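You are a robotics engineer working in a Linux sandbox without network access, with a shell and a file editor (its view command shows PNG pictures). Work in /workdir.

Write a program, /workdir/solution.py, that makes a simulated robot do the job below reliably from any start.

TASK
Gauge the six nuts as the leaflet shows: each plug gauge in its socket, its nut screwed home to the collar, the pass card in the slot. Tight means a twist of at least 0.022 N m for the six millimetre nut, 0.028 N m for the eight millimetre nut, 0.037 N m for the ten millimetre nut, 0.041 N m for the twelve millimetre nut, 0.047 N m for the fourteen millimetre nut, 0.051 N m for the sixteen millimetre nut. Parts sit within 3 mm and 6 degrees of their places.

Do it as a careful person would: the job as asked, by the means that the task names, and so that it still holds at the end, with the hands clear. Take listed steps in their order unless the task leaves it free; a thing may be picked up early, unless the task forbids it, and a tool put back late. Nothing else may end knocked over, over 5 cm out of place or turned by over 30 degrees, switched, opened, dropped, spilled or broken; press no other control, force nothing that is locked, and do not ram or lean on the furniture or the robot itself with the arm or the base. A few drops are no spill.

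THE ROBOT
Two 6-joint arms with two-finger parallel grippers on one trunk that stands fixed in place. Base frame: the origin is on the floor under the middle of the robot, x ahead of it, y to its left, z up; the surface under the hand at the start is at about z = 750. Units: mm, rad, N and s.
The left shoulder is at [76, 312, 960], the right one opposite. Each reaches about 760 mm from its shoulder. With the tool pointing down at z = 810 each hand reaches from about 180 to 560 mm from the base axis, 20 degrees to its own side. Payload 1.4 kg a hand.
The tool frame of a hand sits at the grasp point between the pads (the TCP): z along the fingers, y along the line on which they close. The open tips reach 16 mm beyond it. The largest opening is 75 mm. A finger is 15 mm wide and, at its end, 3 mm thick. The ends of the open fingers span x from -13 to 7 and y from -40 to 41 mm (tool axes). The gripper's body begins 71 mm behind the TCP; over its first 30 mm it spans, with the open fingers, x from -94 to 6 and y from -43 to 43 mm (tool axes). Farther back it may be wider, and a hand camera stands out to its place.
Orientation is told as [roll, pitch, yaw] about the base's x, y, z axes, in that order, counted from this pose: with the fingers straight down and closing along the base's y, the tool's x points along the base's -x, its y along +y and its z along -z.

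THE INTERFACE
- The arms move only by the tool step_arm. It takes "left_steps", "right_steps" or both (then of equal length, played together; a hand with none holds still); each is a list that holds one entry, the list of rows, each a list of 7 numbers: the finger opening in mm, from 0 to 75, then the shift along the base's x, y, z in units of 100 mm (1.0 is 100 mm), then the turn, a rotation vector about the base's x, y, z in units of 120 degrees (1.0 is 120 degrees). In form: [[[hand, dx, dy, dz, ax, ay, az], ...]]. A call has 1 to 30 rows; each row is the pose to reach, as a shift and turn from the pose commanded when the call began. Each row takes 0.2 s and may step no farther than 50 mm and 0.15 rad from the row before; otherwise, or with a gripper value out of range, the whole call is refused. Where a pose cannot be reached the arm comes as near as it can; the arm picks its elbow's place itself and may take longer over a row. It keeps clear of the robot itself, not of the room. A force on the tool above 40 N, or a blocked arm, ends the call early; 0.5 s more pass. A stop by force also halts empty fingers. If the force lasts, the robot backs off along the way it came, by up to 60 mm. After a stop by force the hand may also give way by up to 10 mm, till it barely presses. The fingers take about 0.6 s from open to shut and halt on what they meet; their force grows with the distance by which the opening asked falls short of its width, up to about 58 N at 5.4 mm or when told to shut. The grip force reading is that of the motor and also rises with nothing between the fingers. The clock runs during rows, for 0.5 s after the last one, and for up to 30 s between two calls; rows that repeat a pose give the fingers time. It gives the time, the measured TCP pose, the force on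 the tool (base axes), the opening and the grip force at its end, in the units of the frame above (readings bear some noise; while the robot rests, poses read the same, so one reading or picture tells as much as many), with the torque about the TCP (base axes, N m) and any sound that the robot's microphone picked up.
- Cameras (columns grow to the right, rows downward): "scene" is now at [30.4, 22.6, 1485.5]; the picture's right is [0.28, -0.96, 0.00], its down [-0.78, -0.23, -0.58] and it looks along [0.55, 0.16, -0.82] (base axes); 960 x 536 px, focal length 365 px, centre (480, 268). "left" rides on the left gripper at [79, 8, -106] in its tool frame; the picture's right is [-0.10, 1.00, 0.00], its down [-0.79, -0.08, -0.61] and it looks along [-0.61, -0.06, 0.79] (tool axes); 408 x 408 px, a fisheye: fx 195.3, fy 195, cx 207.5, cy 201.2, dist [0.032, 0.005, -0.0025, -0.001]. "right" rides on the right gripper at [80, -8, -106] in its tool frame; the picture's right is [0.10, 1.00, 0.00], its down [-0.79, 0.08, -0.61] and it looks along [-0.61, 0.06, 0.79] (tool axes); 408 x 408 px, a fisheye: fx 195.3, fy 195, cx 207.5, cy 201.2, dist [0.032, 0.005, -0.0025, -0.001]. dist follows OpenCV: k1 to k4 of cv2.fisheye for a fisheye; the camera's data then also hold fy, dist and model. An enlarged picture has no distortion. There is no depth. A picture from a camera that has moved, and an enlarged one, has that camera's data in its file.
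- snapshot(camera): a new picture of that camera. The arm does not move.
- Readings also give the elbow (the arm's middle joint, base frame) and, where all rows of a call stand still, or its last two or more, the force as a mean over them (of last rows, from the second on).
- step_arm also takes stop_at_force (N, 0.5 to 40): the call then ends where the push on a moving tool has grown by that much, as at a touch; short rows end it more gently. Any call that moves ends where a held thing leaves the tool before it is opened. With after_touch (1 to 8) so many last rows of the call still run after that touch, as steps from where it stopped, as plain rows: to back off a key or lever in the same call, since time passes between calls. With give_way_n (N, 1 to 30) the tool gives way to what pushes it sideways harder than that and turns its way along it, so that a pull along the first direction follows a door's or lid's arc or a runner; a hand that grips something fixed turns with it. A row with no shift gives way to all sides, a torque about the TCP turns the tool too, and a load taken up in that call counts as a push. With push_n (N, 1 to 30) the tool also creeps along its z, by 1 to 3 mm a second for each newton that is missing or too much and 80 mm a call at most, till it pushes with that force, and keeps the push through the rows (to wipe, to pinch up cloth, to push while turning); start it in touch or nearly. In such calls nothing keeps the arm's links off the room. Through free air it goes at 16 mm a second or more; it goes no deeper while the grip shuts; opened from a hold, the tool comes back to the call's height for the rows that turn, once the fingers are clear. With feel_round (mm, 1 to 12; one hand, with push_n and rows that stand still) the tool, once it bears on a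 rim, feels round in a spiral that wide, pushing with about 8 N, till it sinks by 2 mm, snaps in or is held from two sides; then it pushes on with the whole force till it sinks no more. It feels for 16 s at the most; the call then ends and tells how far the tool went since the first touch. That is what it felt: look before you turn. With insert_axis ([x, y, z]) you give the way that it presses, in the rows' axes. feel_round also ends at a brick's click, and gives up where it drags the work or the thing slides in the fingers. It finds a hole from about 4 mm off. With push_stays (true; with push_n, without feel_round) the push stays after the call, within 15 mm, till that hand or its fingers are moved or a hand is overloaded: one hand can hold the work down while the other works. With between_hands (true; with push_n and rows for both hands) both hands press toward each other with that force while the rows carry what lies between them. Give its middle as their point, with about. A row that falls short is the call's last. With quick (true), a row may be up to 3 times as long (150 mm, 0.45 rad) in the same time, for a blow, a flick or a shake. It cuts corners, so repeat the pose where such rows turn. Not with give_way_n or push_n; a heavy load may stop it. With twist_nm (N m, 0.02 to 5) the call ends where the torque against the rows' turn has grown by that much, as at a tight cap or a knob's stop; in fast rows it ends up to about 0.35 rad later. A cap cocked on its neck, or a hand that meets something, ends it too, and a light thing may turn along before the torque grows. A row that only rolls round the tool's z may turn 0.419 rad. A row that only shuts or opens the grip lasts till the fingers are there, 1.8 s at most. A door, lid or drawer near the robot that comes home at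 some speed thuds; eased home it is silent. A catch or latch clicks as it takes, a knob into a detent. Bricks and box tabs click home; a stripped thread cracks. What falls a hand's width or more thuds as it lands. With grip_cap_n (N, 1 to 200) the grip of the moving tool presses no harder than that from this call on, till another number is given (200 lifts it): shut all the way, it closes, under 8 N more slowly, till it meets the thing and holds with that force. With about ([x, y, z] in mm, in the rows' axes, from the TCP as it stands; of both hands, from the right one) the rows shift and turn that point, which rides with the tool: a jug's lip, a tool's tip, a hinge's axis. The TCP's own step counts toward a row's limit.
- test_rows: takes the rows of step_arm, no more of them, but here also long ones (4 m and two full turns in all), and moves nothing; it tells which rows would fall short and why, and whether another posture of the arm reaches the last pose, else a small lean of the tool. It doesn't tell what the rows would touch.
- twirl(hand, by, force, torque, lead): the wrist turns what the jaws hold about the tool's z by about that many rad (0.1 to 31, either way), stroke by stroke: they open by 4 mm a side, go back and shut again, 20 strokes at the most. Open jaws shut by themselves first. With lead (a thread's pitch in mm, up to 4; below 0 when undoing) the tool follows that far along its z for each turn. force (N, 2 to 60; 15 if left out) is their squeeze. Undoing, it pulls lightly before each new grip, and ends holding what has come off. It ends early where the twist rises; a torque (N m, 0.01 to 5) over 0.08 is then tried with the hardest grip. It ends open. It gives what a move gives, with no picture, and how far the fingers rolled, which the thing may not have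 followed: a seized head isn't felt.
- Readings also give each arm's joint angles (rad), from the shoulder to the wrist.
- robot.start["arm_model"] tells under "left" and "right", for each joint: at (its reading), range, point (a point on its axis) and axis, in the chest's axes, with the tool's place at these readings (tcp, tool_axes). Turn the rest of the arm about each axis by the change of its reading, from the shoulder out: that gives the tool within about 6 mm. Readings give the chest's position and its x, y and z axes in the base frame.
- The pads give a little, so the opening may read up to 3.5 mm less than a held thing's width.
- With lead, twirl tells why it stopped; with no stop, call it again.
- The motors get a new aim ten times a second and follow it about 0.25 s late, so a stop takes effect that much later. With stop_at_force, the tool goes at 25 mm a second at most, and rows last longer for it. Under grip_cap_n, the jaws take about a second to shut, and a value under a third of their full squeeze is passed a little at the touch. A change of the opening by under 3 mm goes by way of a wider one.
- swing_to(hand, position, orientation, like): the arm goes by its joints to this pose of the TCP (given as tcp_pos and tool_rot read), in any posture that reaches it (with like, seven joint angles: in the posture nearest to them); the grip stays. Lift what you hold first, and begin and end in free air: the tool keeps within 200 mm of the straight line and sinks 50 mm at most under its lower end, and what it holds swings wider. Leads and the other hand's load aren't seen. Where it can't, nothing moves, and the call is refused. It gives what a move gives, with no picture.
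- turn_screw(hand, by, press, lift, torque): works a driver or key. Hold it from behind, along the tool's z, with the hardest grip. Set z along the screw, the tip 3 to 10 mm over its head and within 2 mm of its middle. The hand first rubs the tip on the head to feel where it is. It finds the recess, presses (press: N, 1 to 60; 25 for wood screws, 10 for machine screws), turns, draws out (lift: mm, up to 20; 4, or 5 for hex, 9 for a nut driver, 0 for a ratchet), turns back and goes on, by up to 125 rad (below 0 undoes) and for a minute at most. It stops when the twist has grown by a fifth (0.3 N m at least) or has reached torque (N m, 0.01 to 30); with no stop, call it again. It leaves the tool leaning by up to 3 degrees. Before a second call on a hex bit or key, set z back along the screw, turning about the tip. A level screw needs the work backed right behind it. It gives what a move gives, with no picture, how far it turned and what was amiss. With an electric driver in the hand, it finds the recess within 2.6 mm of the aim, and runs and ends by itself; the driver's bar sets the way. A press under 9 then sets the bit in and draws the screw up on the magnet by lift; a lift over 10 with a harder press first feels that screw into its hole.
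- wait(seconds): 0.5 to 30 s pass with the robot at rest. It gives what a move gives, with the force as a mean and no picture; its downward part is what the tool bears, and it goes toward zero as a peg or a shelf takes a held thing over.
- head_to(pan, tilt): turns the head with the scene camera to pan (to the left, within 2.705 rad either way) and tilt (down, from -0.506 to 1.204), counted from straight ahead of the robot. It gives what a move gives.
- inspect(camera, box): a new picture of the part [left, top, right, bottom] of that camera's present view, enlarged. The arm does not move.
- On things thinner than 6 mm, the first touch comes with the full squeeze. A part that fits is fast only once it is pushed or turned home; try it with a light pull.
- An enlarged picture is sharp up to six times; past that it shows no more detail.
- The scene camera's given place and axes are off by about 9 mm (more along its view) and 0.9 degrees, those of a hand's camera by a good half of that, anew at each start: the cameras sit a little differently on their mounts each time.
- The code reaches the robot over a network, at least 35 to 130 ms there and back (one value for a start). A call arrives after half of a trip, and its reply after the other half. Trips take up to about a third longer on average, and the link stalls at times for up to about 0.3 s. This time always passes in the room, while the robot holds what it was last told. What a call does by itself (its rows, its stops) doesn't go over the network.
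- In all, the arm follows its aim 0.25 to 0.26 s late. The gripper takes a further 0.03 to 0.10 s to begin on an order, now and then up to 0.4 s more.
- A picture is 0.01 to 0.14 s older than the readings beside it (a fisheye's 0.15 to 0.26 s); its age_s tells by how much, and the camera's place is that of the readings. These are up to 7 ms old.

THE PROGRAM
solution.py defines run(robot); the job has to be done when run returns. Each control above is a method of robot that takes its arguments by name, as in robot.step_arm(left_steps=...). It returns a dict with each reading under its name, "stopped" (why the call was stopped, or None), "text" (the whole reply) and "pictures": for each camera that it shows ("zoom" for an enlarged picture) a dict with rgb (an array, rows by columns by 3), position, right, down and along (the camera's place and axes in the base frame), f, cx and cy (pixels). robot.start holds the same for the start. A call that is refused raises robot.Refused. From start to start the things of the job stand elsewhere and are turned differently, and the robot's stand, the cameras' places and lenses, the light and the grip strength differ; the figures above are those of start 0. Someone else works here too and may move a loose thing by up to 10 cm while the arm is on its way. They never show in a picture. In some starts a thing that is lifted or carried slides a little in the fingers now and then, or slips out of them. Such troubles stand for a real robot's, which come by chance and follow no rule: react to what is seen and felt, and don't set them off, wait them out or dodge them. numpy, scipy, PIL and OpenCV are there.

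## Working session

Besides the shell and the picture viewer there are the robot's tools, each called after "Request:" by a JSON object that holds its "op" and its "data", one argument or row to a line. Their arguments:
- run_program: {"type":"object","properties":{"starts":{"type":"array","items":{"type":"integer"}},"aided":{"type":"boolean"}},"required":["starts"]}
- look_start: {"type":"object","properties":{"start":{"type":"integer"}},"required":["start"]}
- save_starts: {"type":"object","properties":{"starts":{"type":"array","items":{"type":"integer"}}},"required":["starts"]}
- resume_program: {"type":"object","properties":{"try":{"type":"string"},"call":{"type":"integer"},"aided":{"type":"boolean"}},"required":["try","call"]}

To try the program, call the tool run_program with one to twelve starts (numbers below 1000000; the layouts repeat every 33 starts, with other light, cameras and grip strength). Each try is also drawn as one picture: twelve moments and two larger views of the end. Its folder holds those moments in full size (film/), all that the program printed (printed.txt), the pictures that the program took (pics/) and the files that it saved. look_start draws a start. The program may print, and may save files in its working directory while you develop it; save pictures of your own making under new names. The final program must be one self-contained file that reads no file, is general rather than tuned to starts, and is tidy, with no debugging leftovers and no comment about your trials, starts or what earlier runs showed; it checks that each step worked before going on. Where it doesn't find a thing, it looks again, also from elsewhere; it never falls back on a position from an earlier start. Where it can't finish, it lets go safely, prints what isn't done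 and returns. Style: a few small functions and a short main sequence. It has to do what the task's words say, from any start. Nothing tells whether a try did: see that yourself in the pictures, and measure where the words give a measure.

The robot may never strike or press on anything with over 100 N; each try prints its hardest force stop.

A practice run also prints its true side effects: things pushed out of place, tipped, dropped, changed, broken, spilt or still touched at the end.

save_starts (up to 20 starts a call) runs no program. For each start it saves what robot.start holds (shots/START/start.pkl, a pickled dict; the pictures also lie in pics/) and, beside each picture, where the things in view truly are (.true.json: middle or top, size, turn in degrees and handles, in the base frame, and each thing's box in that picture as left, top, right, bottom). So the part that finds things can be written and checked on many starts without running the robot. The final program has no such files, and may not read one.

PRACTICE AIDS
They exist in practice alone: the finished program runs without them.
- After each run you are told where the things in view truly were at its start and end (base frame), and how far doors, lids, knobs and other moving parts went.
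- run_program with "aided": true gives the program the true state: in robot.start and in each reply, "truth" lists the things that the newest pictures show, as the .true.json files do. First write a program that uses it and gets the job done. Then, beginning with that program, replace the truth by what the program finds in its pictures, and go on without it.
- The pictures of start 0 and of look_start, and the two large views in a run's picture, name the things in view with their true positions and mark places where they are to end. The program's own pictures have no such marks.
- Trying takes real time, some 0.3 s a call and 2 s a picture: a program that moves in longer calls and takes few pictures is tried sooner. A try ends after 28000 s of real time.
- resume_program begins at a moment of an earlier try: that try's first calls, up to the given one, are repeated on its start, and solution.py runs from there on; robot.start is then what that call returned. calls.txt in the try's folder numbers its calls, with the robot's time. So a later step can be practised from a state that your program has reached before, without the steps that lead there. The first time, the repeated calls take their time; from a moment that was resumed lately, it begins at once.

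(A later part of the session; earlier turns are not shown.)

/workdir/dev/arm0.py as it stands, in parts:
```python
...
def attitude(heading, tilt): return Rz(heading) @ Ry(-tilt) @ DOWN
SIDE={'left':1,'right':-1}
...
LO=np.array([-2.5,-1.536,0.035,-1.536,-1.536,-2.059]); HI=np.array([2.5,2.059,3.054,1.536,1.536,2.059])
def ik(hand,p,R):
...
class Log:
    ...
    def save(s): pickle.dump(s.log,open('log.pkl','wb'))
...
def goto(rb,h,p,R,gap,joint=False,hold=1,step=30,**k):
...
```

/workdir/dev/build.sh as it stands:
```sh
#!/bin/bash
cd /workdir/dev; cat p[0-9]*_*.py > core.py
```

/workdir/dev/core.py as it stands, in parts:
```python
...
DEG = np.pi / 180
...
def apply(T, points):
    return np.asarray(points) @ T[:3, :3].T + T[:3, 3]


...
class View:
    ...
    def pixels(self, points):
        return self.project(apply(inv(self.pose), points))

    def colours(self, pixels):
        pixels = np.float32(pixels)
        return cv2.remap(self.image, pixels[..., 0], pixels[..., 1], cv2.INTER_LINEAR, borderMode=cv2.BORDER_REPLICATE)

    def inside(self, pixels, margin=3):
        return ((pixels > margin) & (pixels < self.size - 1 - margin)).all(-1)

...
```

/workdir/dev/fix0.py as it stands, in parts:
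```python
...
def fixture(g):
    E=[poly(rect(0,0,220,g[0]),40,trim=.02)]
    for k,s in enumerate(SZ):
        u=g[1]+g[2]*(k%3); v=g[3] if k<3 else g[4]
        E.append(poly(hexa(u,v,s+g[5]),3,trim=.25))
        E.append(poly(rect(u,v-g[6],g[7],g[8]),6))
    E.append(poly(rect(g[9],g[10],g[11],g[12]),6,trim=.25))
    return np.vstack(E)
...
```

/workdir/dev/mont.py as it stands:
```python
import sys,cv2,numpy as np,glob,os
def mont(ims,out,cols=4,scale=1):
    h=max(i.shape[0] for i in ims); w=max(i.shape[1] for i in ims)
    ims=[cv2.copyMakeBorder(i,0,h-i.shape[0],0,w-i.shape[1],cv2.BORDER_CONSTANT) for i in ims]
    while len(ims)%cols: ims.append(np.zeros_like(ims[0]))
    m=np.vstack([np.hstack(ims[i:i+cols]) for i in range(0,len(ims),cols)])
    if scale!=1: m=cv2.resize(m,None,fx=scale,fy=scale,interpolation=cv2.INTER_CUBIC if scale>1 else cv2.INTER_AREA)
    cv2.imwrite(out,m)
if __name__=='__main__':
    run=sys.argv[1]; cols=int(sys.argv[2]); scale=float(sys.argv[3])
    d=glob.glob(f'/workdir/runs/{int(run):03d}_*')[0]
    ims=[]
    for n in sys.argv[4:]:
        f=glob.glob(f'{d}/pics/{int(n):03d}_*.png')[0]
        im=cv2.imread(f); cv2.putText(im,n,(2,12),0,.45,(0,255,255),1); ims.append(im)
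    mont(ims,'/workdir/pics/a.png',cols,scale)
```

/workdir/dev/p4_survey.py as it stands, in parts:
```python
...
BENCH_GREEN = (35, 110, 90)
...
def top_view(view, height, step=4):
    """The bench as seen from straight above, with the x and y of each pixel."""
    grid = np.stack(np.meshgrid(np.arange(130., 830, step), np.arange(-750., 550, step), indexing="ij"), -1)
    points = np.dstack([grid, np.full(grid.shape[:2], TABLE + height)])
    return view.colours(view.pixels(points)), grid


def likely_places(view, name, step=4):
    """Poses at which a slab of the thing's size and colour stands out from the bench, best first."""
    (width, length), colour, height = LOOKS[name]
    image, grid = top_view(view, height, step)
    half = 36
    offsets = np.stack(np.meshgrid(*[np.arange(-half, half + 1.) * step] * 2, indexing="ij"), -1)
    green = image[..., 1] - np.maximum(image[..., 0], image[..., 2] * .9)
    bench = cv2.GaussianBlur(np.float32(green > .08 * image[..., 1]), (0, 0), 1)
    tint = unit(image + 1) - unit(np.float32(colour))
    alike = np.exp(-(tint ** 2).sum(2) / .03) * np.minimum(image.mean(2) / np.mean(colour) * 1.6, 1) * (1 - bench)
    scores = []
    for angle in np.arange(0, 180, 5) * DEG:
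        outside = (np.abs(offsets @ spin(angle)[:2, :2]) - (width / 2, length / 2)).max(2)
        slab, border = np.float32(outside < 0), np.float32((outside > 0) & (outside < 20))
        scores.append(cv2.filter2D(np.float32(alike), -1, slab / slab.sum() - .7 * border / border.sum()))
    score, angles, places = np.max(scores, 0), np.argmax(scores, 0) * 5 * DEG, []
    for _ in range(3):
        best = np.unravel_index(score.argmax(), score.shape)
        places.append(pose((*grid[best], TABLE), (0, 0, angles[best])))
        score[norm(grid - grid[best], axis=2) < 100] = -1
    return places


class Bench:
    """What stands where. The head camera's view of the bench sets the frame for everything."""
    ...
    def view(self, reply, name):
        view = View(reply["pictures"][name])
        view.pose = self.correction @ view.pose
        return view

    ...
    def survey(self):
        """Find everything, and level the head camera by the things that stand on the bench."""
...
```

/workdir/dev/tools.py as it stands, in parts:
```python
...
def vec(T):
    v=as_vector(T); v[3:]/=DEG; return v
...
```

```bash
cd /workdir/dev; python3 - <<'EOF'
s=open('p4_survey.py').read()
s=s.replace("""    return view.colours(view.pixels(points)), grid""","""    pixels = view.pixels(points)
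    return np.where(view.inside(pixels)[..., None], view.colours(pixels), np.float32(BENCH_GREEN)), grid""")
s=s.replace("for _ in range(3):\n        best","for _ in range(4):\n        best")
open('p4_survey.py','w').write(s)
EOF
./build.sh; cd ..; cat > solution.py <<'EOF'
import sys; sys.path.insert(0,'/workdir/dev')
from arm0 import Log, goto, attitude, SIDE, ik, LO, HI
import arm0
from tools import *
def run(robot):
    rb=Log(robot)
    try: main(rb)
    finally: rb.save()
def main(rb):
    rng=np.random.default_rng(1)
    for h in SIDE:
        goto(rb,h,[190,480*SIDE[h],1000],attitude(0,0),75)
    rb.head_to(pan=-0.12,tilt=1.0)
    b=Bench(rb); b.survey()
    pickle.dump({t.name:t.pose for t in b.things},open('poses.pkl','wb'))
    print(vec(b.correction))
    for t in b.things: print(t.name, None if t.pose is None else vec(t.pose))
    for h in SIDE:
        goto(rb,h,[300,300*SIDE[h],1000],attitude(0,.3),75)
        c=apply(b.fixture.pose,(-50*SIDE[h]-10,-10,0))
        rad=np.arctan2(c[1]-300*SIDE[h],c[0]-60)
        seq=[(0,0,900,0,40),(0,0,880,-30,40),(0,0,880,0,40),(0,0,880,30,40),(0,0,880,0,40),(0,15,880,0,40),(0,0,880,0,40),(0,-15,880,0,40),(0,0,880,0,40),(0,0,865,0,40),(0,0,880,0,40),(-50,30,880,45,30),(-50,30,880,-45,30),(-80,60,890,0,15),(-20,0,930,0,45)]
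        for i,(dx,dy,z,dh,th) in enumerate(seq):
            p=np.array([c[0]+dx,c[1]+dy*SIDE[h],z]); R=attitude(rad+dh*DEG,th*DEG)
            while (q:=ik(h,p,R)) is None or (q<LO+.03).any() or (q>HI-.03).any() or q[2]<.45: p[:2]-=5*np.array([np.cos(rad),np.sin(rad)])
            goto(rb,h,p,R,(75,50,25,8)[i%4],hold=3)
            rb.inspect(camera=h,box=[95,45,315,265])
            if i<4 or i>10: rb.inspect(camera=h,box=[135,150,280,295])
        goto(rb,h,[300,300*SIDE[h],1000],attitude(0,.3),75)
        goto(rb,h,[190,480*SIDE[h],1000],attitude(0,0),75)
    print('ok')
EOF
```

```text
(no output)
```

Request:
{"op": "run_program", "data": {
  "starts": [36,38,41,43]
}}

```text
start 36: the program ran to its end; ended at 92 s after 90 calls; force stops 0; side effects: none; picture: runs/006_start36/film.png
truly, at the start (base frame, mm): white plug gauge middle [520.0, 124.0, 793.0], turned -77.0 degrees; yellow plug gauge middle [413.0, 99.0, 794.0], turned -77.0 degrees; red plug gauge middle [467.0, 111.0, 795.0], turned -77.0 degrees; green plug gauge middle [507.0, 179.0, 795.0], turned -77.0 degrees; blue plug gauge middle [400.0, 153.0, 796.0], turned -77.0 degrees; purple plug gauge middle [454.0, 166.0, 796.0], turned -77.0 degrees; green pass card middle [356.0, 114.0, 787.0], turned -77.0 degrees; six millimetre nut middle [318.0, -448.0, 762.0], turned -78.0 degrees; eight millimetre nut middle [361.0, -386.0, 765.0], turned -78.0 degrees; ten millimetre nut middle [432.0, -365.0, 768.0], turned -105.0 degrees; twelve millimetre nut middle [308.0, -397.0, 771.0], turned -78.0 degrees; fourteen millimetre nut middle [372.0, -437.0, 774.0], turned -78.0 degrees; sixteen millimetre nut middle [426.0, -425.0, 777.0], turned -78.0 degrees; first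 off tray middle [367.0, -411.0, 758.0], turned -78.0 degrees; leaflet middle [636.0, -216.0, 883.0], turned -91.0 degrees; wooden gauge holder middle [436.0, 133.0, 763.0], turned -77.0 degrees
truly, at the end (base frame, mm): white plug gauge middle [520.0, 124.0, 793.0], turned -77.0 degrees; yellow plug gauge middle [413.0, 99.0, 794.0], turned -77.0 degrees; red plug gauge middle [467.0, 111.0, 795.0], turned -77.0 degrees; green plug gauge middle [507.0, 179.0, 795.0], turned -77.0 degrees; blue plug gauge middle [400.0, 153.0, 796.0], turned -77.0 degrees; purple plug gauge middle [454.0, 166.0, 796.0], turned -77.0 degrees; green pass card middle [356.0, 114.0, 787.0], turned -77.0 degrees; six millimetre nut middle [318.0, -448.0, 762.0], turned -78.0 degrees; eight millimetre nut middle [361.0, -386.0, 765.0], turned -78.0 degrees; ten millimetre nut middle [432.0, -365.0, 768.0], turned -105.0 degrees; twelve millimetre nut middle [308.0, -397.0, 771.0], turned -78.0 degrees; fourteen millimetre nut middle [372.0, -437.0, 774.0], turned -78.0 degrees; sixteen millimetre nut middle [426.0, -425.0, 777.0], turned -78.0 degrees; first off tray middle [367.0, -411.0, 758.0], turned -78.0 degrees; small open cardboard box middle [453.0, -693.0, 867.0], turned 90.0 degrees
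[  5.83 -17.3    0.57  -0.84  -0.33   0.09]
fixture [ 446.15 -132.24  750.      0.      0.    -89.77]
holder [441.59 139.77 750.     0.     0.   -76.53]
tray [ 375.61 -403.63  750.      0.      0.    102.11]
pass card [361.85 121.07 756.    -0.04   0.22 -76.44]
M6 gauge [525.78 131.33 756.    -0.13  -0.17 -76.64]
M8 gauge [418.92 105.74 756.    -0.24  -0.09 -76.74]
M10 gauge [472.32 118.49 756.    -0.15  -0.21 -76.68]
M12 gauge [512.72 185.58 756.     0.07  -0.26 -76.75]
M14 gauge [405.99 160.   756.    -0.08  -0.13 -76.92]
M16 gauge [459.39 172.8  756.     0.01  -0.21 -76.76]
M6 nut [ 326.68 -440.88  753.      0.      0.    -18.29]
M8 nut [ 369.43 -378.37  753.      0.      0.     41.49]
M10 nut [ 440.09 -357.06  753.      0.      0.     16.22]
M12 nut [ 315.72 -389.95  753.      0.      0.     41.87]
M14 nut [ 380.53 -429.31  753.      0.      0.     42.28]
M16 nut [ 434.31 -417.74  753.      0.      0.     42.2 ]
ok

start 38: the program ran to its end; ended at 92 s after 90 calls; force stops 0; side effects: none; picture: runs/006_start38/film.png
truly, at the start (base frame, mm): white plug gauge middle [547.0, 146.0, 793.0], turned -67.0 degrees; yellow plug gauge middle [445.0, 103.0, 794.0], turned -67.0 degrees; red plug gauge middle [496.0, 124.0, 795.0], turned -67.0 degrees; green plug gauge middle [525.0, 197.0, 795.0], turned -67.0 degrees; blue plug gauge middle [424.0, 155.0, 796.0], turned -67.0 degrees; purple plug gauge middle [474.0, 176.0, 796.0], turned -67.0 degrees; green pass card middle [387.0, 109.0, 787.0], turned -67.0 degrees; six millimetre nut middle [455.0, -305.0, 762.0], turned -100.0 degrees; eight millimetre nut middle [503.0, -270.0, 765.0], turned -98.0 degrees; ten millimetre nut middle [533.0, -267.0, 768.0], turned -9.0 degrees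; twelve millimetre nut middle [450.0, -250.0, 771.0], turned 27.0 degrees; fourteen millimetre nut middle [509.0, -314.0, 774.0], turned -100.0 degrees; sixteen millimetre nut middle [564.0, -324.0, 777.0], turned -100.0 degrees; first off tray middle [514.0, -289.0, 758.0], turned -100.0 degrees; wooden gauge holder middle [462.0, 140.0, 763.0], turned -67.0 degrees
truly, at the end (base frame, mm): white plug gauge middle [547.0, 146.0, 793.0], turned -67.0 degrees; yellow plug gauge middle [445.0, 103.0, 794.0], turned -67.0 degrees; red plug gauge middle [496.0, 124.0, 795.0], turned -67.0 degrees; green plug gauge middle [525.0, 197.0, 795.0], turned -67.0 degrees; blue plug gauge middle [424.0, 155.0, 796.0], turned -67.0 degrees; purple plug gauge middle [474.0, 176.0, 796.0], turned -67.0 degrees; green pass card middle [387.0, 109.0, 787.0], turned -67.0 degrees; six millimetre nut middle [455.0, -305.0, 762.0], turned -100.0 degrees; eight millimetre nut middle [503.0, -270.0, 765.0], turned -98.0 degrees; ten millimetre nut middle [533.0, -267.0, 768.0], turned -9.0 degrees; twelve millimetre nut middle [450.0, -250.0, 771.0], turned 27.0 degrees; fourteen millimetre nut middle [509.0, -314.0, 774.0], turned -100.0 degrees; sixteen millimetre nut middle [564.0, -324.0, 777.0], turned -100.0 degrees; small open cardboard box middle [553.0, -593.0, 867.0], turned 90.0 degrees
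[ -5.65 -19.01  -7.69  -0.88   0.4    0.09]
fixture [529.37 -38.83 750.     0.     0.   -89.19]
holder [449.51 139.87 750.     0.     0.   -66.57]
tray [ 507.65 -288.84  750.      0.      0.     80.68]
pass card [374.39 107.28 756.    -0.4   -0.32 -66.8 ]
M6 gauge [533.89 146.06 756.    -0.21  -0.2  -66.69]
M8 gauge [433.12 102.4  756.    -0.37  -0.16 -66.85]
M10 gauge [483.5  124.17 756.    -0.28  -0.31 -66.61]
M12 gauge [511.62 197.17 756.    -0.    -0.45 -66.6 ]
M14 gauge [410.91 153.58 756.    -0.13  -0.33 -66.68]
M16 gauge [461.31 175.4  756.    -0.06  -0.43 -66.42]
M6 nut [ 449.2  -305.33  753.      0.      0.     21.87]
M8 nut [ 496.58 -269.35  753.      0.      0.     26.23]
M10 nut [ 526.48 -266.24  753.      0.      0.     -8.51]
M12 nut [ 443.65 -250.56  753.      0.      0.     28.07]
M14 nut [ 503.74 -314.27  753.      0.      0.     22.16]
M16 nut [ 558.24 -323.24  753.      0.      0.     21.07]
ok

start 41: the program ran to its end; ended at 93 s after 90 calls; force stops 0; side effects: none; picture: runs/006_start41/film.png
truly, at the start (base frame, mm): white plug gauge middle [541.0, 129.0, 793.0], turned -74.0 degrees; yellow plug gauge middle [436.0, 98.0, 794.0], turned -74.0 degrees; red plug gauge middle [488.0, 114.0, 795.0], turned -74.0 degrees; green plug gauge middle [526.0, 183.0, 795.0], turned -74.0 degrees; blue plug gauge middle [420.0, 152.0, 796.0], turned -74.0 degrees; purple plug gauge middle [473.0, 167.0, 796.0], turned -74.0 degrees; green pass card middle [378.0, 111.0, 787.0], turned -74.0 degrees; six millimetre nut middle [424.0, -338.0, 762.0], turned -22.0 degrees; eight millimetre nut middle [463.0, -311.0, 765.0], turned -179.0 degrees; ten millimetre nut middle [527.0, -313.0, 768.0], turned -81.0 degrees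; twelve millimetre nut middle [431.0, -309.0, 771.0], turned -99.0 degrees; fourteen millimetre nut middle [422.0, -374.0, 774.0], turned -102.0 degrees; sixteen millimetre nut middle [545.0, -379.0, 777.0], turned -134.0 degrees; small open cardboard box middle [553.0, -643.0, 867.0], turned 90.0 degrees; first off tray middle [481.0, -343.0, 758.0], turned -99.0 degrees; wooden gauge holder middle [457.0, 134.0, 763.0], turned -74.0 degrees
truly, at the end (base frame, mm): white plug gauge middle [541.0, 129.0, 793.0], turned -74.0 degrees; yellow plug gauge middle [436.0, 98.0, 794.0], turned -74.0 degrees; red plug gauge middle [488.0, 114.0, 795.0], turned -74.0 degrees; green plug gauge middle [526.0, 183.0, 795.0], turned -74.0 degrees; blue plug gauge middle [420.0, 152.0, 796.0], turned -74.0 degrees; purple plug gauge middle [473.0, 167.0, 796.0], turned -74.0 degrees; green pass card middle [378.0, 111.0, 787.0], turned -74.0 degrees; six millimetre nut middle [424.0, -338.0, 762.0], turned -22.0 degrees; eight millimetre nut middle [463.0, -311.0, 765.0], turned -179.0 degrees; ten millimetre nut middle [527.0, -313.0, 768.0], turned -81.0 degrees; twelve millimetre nut middle [431.0, -309.0, 771.0], turned -99.0 degrees; fourteen millimetre nut middle [422.0, -374.0, 774.0], turned -102.0 degrees; sixteen millimetre nut middle [545.0, -379.0, 777.0], turned -134.0 degrees; first off tray middle [481.0, -343.0, 758.0], turned -99.0 degrees; small open cardboard box middle [553.0, -643.0, 867.0], turned 90.0 degrees
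[ -0.17 -15.24  -6.05  -0.7    0.07   0.1 ]
fixture [539.2  -91.32 750.     0.     0.   -89.99]
holder [455.99 131.62 750.     0.     0.   -73.94]
tray [ 481.64 -344.05  750.      0.      0.     80.96]
pass card [377.17 109.24 756.    -0.12  -0.02 -73.83]
M6 gauge [540.46 126.97 756.    -0.06  -0.3  -73.91]
M8 gauge [434.84  96.57 756.    -0.22  -0.25 -74.18]
M10 gauge [487.6  111.74 756.    -0.11  -0.34 -74.12]
M12 gauge [524.97 180.42 756.     0.14  -0.52 -73.97]
M14 gauge [419.44 150.12 756.    -0.04  -0.31 -74.16]
M16 gauge [472.2  165.33 756.     0.08  -0.38 -74.06]
M6 nut [ 424.31 -338.99  753.      0.      0.     36.44]
M8 nut [ 463.07 -311.65  753.      0.      0.     -0.65]
M10 nut [ 527.73 -313.84  753.      0.      0.    -22.85]
M12 nut [ 431.05 -309.49  753.      0.      0.     21.93]
M14 nut [ 421.96 -374.98  753.      0.      0.     17.22]
M16 nut [ 545.   -378.54  753.      0.      0.     25.33]
ok

start 43: the program ran to its end; ended at 96 s after 90 calls; force stops 0; side effects: none; picture: runs/006_start43/film.png
truly, at the start (base frame, mm): white plug gauge middle [513.0, 31.0, 793.0], turned -104.0 degrees; yellow plug gauge middle [406.0, 58.0, 794.0], turned -104.0 degrees; red plug gauge middle [460.0, 45.0, 795.0], turned -104.0 degrees; green plug gauge middle [527.0, 85.0, 795.0], turned -104.0 degrees; blue plug gauge middle [420.0, 113.0, 796.0], turned -104.0 degrees; purple plug gauge middle [474.0, 99.0, 796.0], turned -104.0 degrees; green pass card middle [363.0, 98.0, 787.0], turned -104.0 degrees; six millimetre nut middle [540.0, -434.0, 762.0], turned 54.0 degrees; eight millimetre nut middle [561.0, -353.0, 765.0], turned 166.0 degrees; ten millimetre nut middle [589.0, -367.0, 768.0], turned -100.0 degrees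; twelve millimetre nut middle [486.0, -365.0, 771.0], turned -86.0 degrees; fourteen millimetre nut middle [530.0, -394.0, 774.0], turned 72.0 degrees; sixteen millimetre nut middle [579.0, -419.0, 777.0], turned -100.0 degrees; small open cardboard box middle [553.0, -693.0, 867.0], turned 90.0 degrees; first off tray middle [530.0, -383.0, 758.0], turned -100.0 degrees; wooden gauge holder middle [442.0, 78.0, 763.0], turned -104.0 degrees
truly, at the end (base frame, mm): white plug gauge middle [513.0, 31.0, 793.0], turned -104.0 degrees; yellow plug gauge middle [406.0, 58.0, 794.0], turned -104.0 degrees; red plug gauge middle [460.0, 45.0, 795.0], turned -104.0 degrees; green plug gauge middle [527.0, 85.0, 795.0], turned -104.0 degrees; blue plug gauge middle [420.0, 113.0, 796.0], turned -104.0 degrees; purple plug gauge middle [474.0, 99.0, 796.0], turned -104.0 degrees; green pass card middle [363.0, 98.0, 787.0], turned -104.0 degrees; six millimetre nut middle [540.0, -434.0, 762.0], turned 54.0 degrees; eight millimetre nut middle [561.0, -353.0, 765.0], turned 166.0 degrees; ten millimetre nut middle [589.0, -367.0, 768.0], turned -100.0 degrees; twelve millimetre nut middle [486.0, -365.0, 771.0], turned -86.0 degrees; fourteen millimetre nut middle [530.0, -394.0, 774.0], turned 72.0 degrees; sixteen millimetre nut middle [579.0, -419.0, 777.0], turned -100.0 degrees; first off tray middle [530.0, -383.0, 758.0], turned -100.0 degrees; small open cardboard box middle [553.0, -693.0, 867.0], turned 90.0 degrees
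[10.01 -6.17 -7.23 -0.29 -0.45 -0.  ]
fixture [ 540.98 -147.98  750.      0.      0.    -89.77]
holder [ 442.89   69.36  750.     -0.     -0.   -104.29]
tray [ 532.81 -391.75  750.      0.      0.     79.63]
pass card [ 363.36   89.56  756.     -0.1    -0.16 -104.98]
M6 gauge [ 513.36   22.6   756.     -0.13   -0.27 -104.07]
M8 gauge [ 406.86   49.71  756.     -0.2    -0.23 -104.92]
M10 gauge [ 460.08   36.09  756.     -0.1    -0.33 -104.84]
M12 gauge [ 527.16   76.44  756.     -0.04   -0.49 -105.17]
M14 gauge [ 420.7   103.66  756.      0.03   -0.47 -104.35]
M16 gauge [ 473.95   90.    756.      0.02   -0.54 -105.15]
M6 nut [ 543.25 -442.76  753.      0.      0.     -5.55]
M8 nut [ 563.62 -361.57  753.      0.      0.    -14.81]
M10 nut [ 591.98 -375.76  753.      0.      0.     21.72]
M12 nut [ 489.11 -373.35  753.      0.      0.     33.67]
M14 nut [ 532.94 -402.66  753.      0.      0.     13.18]
M16 nut [ 582.87 -427.1   753.      0.      0.     21.41]
ok
```

```bash
cd /workdir; ls -la . dev runs; cat dev/build.sh; cat dev/p1_geom.py dev/p2_models.py
```

```text
.:
total 32
drwxr-xr-x  7 agent agent 4096 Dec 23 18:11 .
drwxr-xr-x 22 root  root  4096 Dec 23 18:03 ..
drwxr-xr-x  3 agent agent 4096 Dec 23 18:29 dev
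drwxr-xr-x  2 agent agent 4096 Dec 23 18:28 pics
drwxr-xr-x 21 agent agent 4096 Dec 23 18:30 runs
drwxr-xr-x 14 agent agent 4096 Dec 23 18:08 shots
-rw-r--r--  1 agent agent 1601 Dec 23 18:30 solution.py
drwxr-xr-x  3 agent agent 4096 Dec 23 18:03 start0

dev:
total 47484
drwxr-xr-x 3 agent agent     4096 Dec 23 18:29 .
drwxr-xr-x 7 agent agent     4096 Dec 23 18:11 ..
drwxr-xr-x 2 agent agent     4096 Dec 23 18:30 __pycache__
-rw-r--r-- 1 agent agent     3973 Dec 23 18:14 arm0.py
-rwxr-xr-x 1 agent agent       56 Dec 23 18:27 build.sh
-rw-r--r-- 1 agent agent    21811 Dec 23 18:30 core.py
-rw-r--r-- 1 agent agent 48495314 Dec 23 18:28 dims.pkl
-rw-r--r-- 1 agent agent     1250 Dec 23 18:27 dims.py
-rw-r--r-- 1 agent agent     2573 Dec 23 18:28 dims2.py
-rw-r--r-- 1 agent agent     1587 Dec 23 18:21 fix0.py
-rw-r--r-- 1 agent agent      252 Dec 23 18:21 g.pkl
-rw-r--r-- 1 agent agent      999 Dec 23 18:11 kin0.py
-rw-r--r-- 1 agent agent      881 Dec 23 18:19 mont.py
-rw-r--r-- 1 agent agent      482 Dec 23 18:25 ortho0.py
-rw-r--r-- 1 agent agent     1467 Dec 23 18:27 p1_geom.py
-rw-r--r-- 1 agent agent     4862 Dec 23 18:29 p2_models.py
-rw-r--r-- 1 agent agent     7876 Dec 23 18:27 p3_vision.py
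-rw-r--r-- 1 agent agent     7606 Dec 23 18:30 p4_survey.py
-rw-r--r-- 1 agent agent      650 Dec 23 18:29 t_wide.py
-rw-r--r-- 1 agent agent     1393 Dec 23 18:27 tools.py
-rw-r--r-- 1 agent agent      722 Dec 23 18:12 util.py
-rw-r--r-- 1 agent agent     5850 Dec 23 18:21 vis0.py

runs:
total 84
drwxr-xr-x 21 agent agent 4096 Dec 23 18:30 .
drwxr-xr-x  7 agent agent 4096 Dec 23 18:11 ..
drwxr-xr-x  4 agent agent 4096 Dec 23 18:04 001_start0
drwxr-xr-x  4 agent agent 4096 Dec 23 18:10 003_start0
drwxr-xr-x  4 agent agent 4096 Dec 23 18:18 004_start0
drwxr-xr-x  4 agent agent 4096 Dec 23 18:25 005_start33
drwxr-xr-x  4 agent agent 4096 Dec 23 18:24 005_start34
drwxr-xr-x  4 agent agent 4096 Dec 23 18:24 005_start35
drwxr-xr-x  4 agent agent 4096 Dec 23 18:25 005_start36
drwxr-xr-x  4 agent agent 4096 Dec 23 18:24 005_start37
drwxr-xr-x  4 agent agent 4096 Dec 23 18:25 005_start38
drwxr-xr-x  4 agent agent 4096 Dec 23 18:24 005_start39
drwxr-xr-x  4 agent agent 4096 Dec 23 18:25 005_start40
drwxr-xr-x  4 agent agent 4096 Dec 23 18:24 005_start41
drwxr-xr-x  4 agent agent 4096 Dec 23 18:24 005_start42
drwxr-xr-x  4 agent agent 4096 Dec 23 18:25 005_start43
drwxr-xr-x  4 agent agent 4096 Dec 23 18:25 005_start44
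drwxr-xr-x  4 agent agent 4096 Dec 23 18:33 006_start36
drwxr-xr-x  4 agent agent 4096 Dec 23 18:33 006_start38
drwxr-xr-x  4 agent agent 4096 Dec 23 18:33 006_start41
drwxr-xr-x  4 agent agent 4096 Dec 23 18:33 006_start43
#!/bin/bash
cd /workdir/dev; cat p[0-9]*_*.py > core.py
import cv2
import numpy as np
from numpy.linalg import inv, norm
from scipy.spatial import ConvexHull
from scipy.spatial.transform import Rotation

DEG = np.pi / 180
RANDOM = np.random.default_rng(0)


# ---------------------------------------------------------------- poses (4 x 4, mm)

def pose(shift=(0, 0, 0), turn=(0, 0, 0)):
    T = np.eye(4)
    T[:3, :3] = Rotation.from_rotvec(turn).as_matrix()
    T[:3, 3] = shift
    return T


def nudge(x):
    return pose(x[:3], x[3:6])


def as_vector(T):
    return np.r_[T[:3, 3], Rotation.from_matrix(T[:3, :3]).as_rotvec()]


def apply(T, points):
    return np.asarray(points) @ T[:3, :3].T + T[:3, 3]


def unit(v):
    return v / np.maximum(norm(v, axis=-1, keepdims=True), 1e-9)


def up(height):
    return pose((0, 0, height))


def spin(angle):
    return pose(turn=(0, 0, angle))


def heading_of(T):
    return np.arctan2(T[1, 0], T[0, 0])


def wrap(angle, period=2 * np.pi):
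    return (angle + period / 2) % period - period / 2


def solve(misfit, start, spread, tolerance, rounds=3):
    """Robust least squares; the unknowns are expected within `spread` of zero."""
    x = np.array(start, float)
    for _ in range(rounds):
        r = misfit(x)
        J = np.stack([(misfit(x + 1e-4 * e) - r) / 1e-4 for e in np.eye(len(x))], 1)
        weighted = J.T / (1 + (r / tolerance) ** 2)
        x -= np.linalg.solve(weighted @ J + np.diag(spread ** -2.0), weighted @ r + x / spread ** 2)
    return x


# ---------------------------------------------------------------- shapes of the things

TABLE = 750.0
SIZES = (6, 8, 10, 12, 14, 16)
PITCH = dict(zip(SIZES, (1.0, 1.25, 1.5, 1.75, 2.0, 2.0)))
NUT_FLATS = dict(zip(SIZES, (10, 13, 17, 19, 22, 24)))
SOCKETS = dict(zip(SIZES, [(u, v) for v in (-22, 38) for u in (-80, -25, 30)]))
SLOT = (82.2, 8)
HOLES = dict(zip(SIZES, ((28, 80), (28, -30), (28, 25), (-28, 80), (-28, -30), (-28, 25))))
CARD_HOLE = (0, -82)
FIXTURE_TOP, HOLDER_TOP, TRAY_FLOOR, HOLE_FLOOR = 30.0, 26.0, 3.0, 6.0
HEX_LENGTH, COLLAR_TOP = 60.0, 68.0


class Body:
    """Edges (point, direction, radius of rounding) to look for, and convex solids that hide and block."""

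    def __init__(self, name, edges, solids):
        self.name, self.edges, self.pose = name, np.vstack(edges), None
        self.planes = [np.unique(ConvexHull(s).equations.round(4), axis=0) for s in solids]
        self.corners = np.vstack(solids)

    def outline(self, eye):
        point, along, radius = self.edges[:, :3], self.edges[:, 3:6], self.edges[:, 6:]
        side = unit(np.cross(along, apply(inv(self.pose), eye) - point))
        return point + radius * side, along


def ngon(radius, z, count=12, at=(0, 0)):
    angle = np.arange(count) * 2 * np.pi / count
    return np.c_[at[0] + radius * np.cos(angle), at[1] + radius * np.sin(angle), np.full(count, z)]


def hexagon(flats, z, at=(0, 0)):
    return ngon(flats / 3 ** .5, z, 6, at)


def rectangle(width, length, z, at=(0, 0)):
    return np.array([(at[0] + u * width / 2, at[1] + v * length / 2, z)
                     for u, v in ((-1, -1), (1, -1), (1, 1), (-1, 1))])


def lines(starts, ends, count, trim=.15, radius=0):
    starts, ends = np.array(starts, float), np.array(ends, float)
    share = np.linspace(trim, 1 - trim, count)[:, None, None]
    points = (starts + share * (ends - starts)).reshape(-1, 3)
    return np.c_[points, np.tile(unit(ends - starts), (count, 1)), np.full(len(points), radius)]


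def loop(corners, count, trim=.15, radius=0):
    return lines(corners, np.roll(corners, -1, 0), count, trim, radius)


def circle(radius, z, count=20, at=(0, 0)):
    points = ngon(radius, z, count, at)
    return np.c_[points, unit(np.cross((0, 0, 1), points - (*at, z))), np.zeros(count)]


def barrel(radius, low, high, count):
    return np.vstack([lines([(0, 0, low)], [(0, 0, high)], count, .2, r) for r in (radius, -radius)])


def prism(base, height):
    return np.vstack([base, base + (0, 0, height)])


def make_fixture():
    z = FIXTURE_TOP
    edges = [loop(rectangle(219.2, 129.2, z), 30, .03), loop(rectangle(38, 7.5, z, SLOT), 4, .25)]
    for size, (u, v) in SOCKETS.items():
        edges += [loop(hexagon(size + 8.45, z, (u, v)), 3, .25), loop(rectangle(30, 13, z, (u, v - 23.9)), 5)]
    return Body("fixture", edges, [prism(rectangle(220, 130, 0), z)])


def make_holder():
    z = HOLDER_TOP
    edges = [loop(rectangle(109.4, 219.4, z), 40, .03)]
    edges += [circle((size + 5) / 3 ** .5 + 1.5, z, 16, at) for size, at in HOLES.items()]
    return Body("holder", edges, [prism(rectangle(110, 220, 0), z)])


def make_tray():
    rim = 7.5
    arcs = [centre + np.roll(ngon(13, 0, 16), 8 - 4 * k, 0)[:5] for k, centre in enumerate(rectangle(106.8, 167.6, 9.6))]
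    edges = [lines(arc[:-1], arc[1:], 2, .25, rim) for arc in arcs]
    edges.append(lines([arc[-1] for arc in arcs], [arc[0] for arc in arcs[1:] + arcs[:1]], 40, .02, rim))
    return Body("tray", edges, [prism(rectangle(120, 180, 0), TRAY_FLOOR)])


def make_gauge(size):
    flats, top = size + 5, COLLAR_TOP + 2 + 5 * PITCH[size]
    hexed, collar, wide, thread = HEX_LENGTH, COLLAR_TOP, size / 2 + 1.7, size / 2 - .23
    tip = .48 * PITCH[size]
    edges = [lines(hexagon(flats, 0), hexagon(flats, hexed), 14, .05), loop(hexagon(flats, .5), 4, .25),
             barrel(wide, hexed, collar, 5), barrel(thread, collar, top - tip, 4),
             circle(wide, hexed), circle(wide, collar), circle(thread - tip, top)]
    solids = [prism(hexagon(flats, 0), hexed), prism(ngon(wide, hexed), collar - hexed),
              np.vstack([ngon(thread, collar), ngon(thread, top - tip), ngon(thread - tip, top)])]
    return Body(f"M{size} gauge", edges, solids)


def make_nut(size):
    flats, length = NUT_FLATS[size], 3 * size
    cut = .06 * flats
    face = flats / 2 - .23
    edges = [lines(hexagon(flats, cut), hexagon(flats, length - cut), 12, .08),
             circle(face, 0, 30), circle(face, length, 30), circle(size * .51, length, 24)]
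    solid = np.vstack([ngon(face, 0), hexagon(flats, cut), hexagon(flats, length - cut), ngon(face, length)])
    return Body(f"M{size} nut", edges, [solid])


def make_card():
    foot, top = rectangle(34, 4, 0), rectangle(34, 4, 62)
    return Body("pass card", [lines(foot, top, 14, .05), loop(foot, 8), loop(top, 8)], [np.vstack([foot, top])])
```

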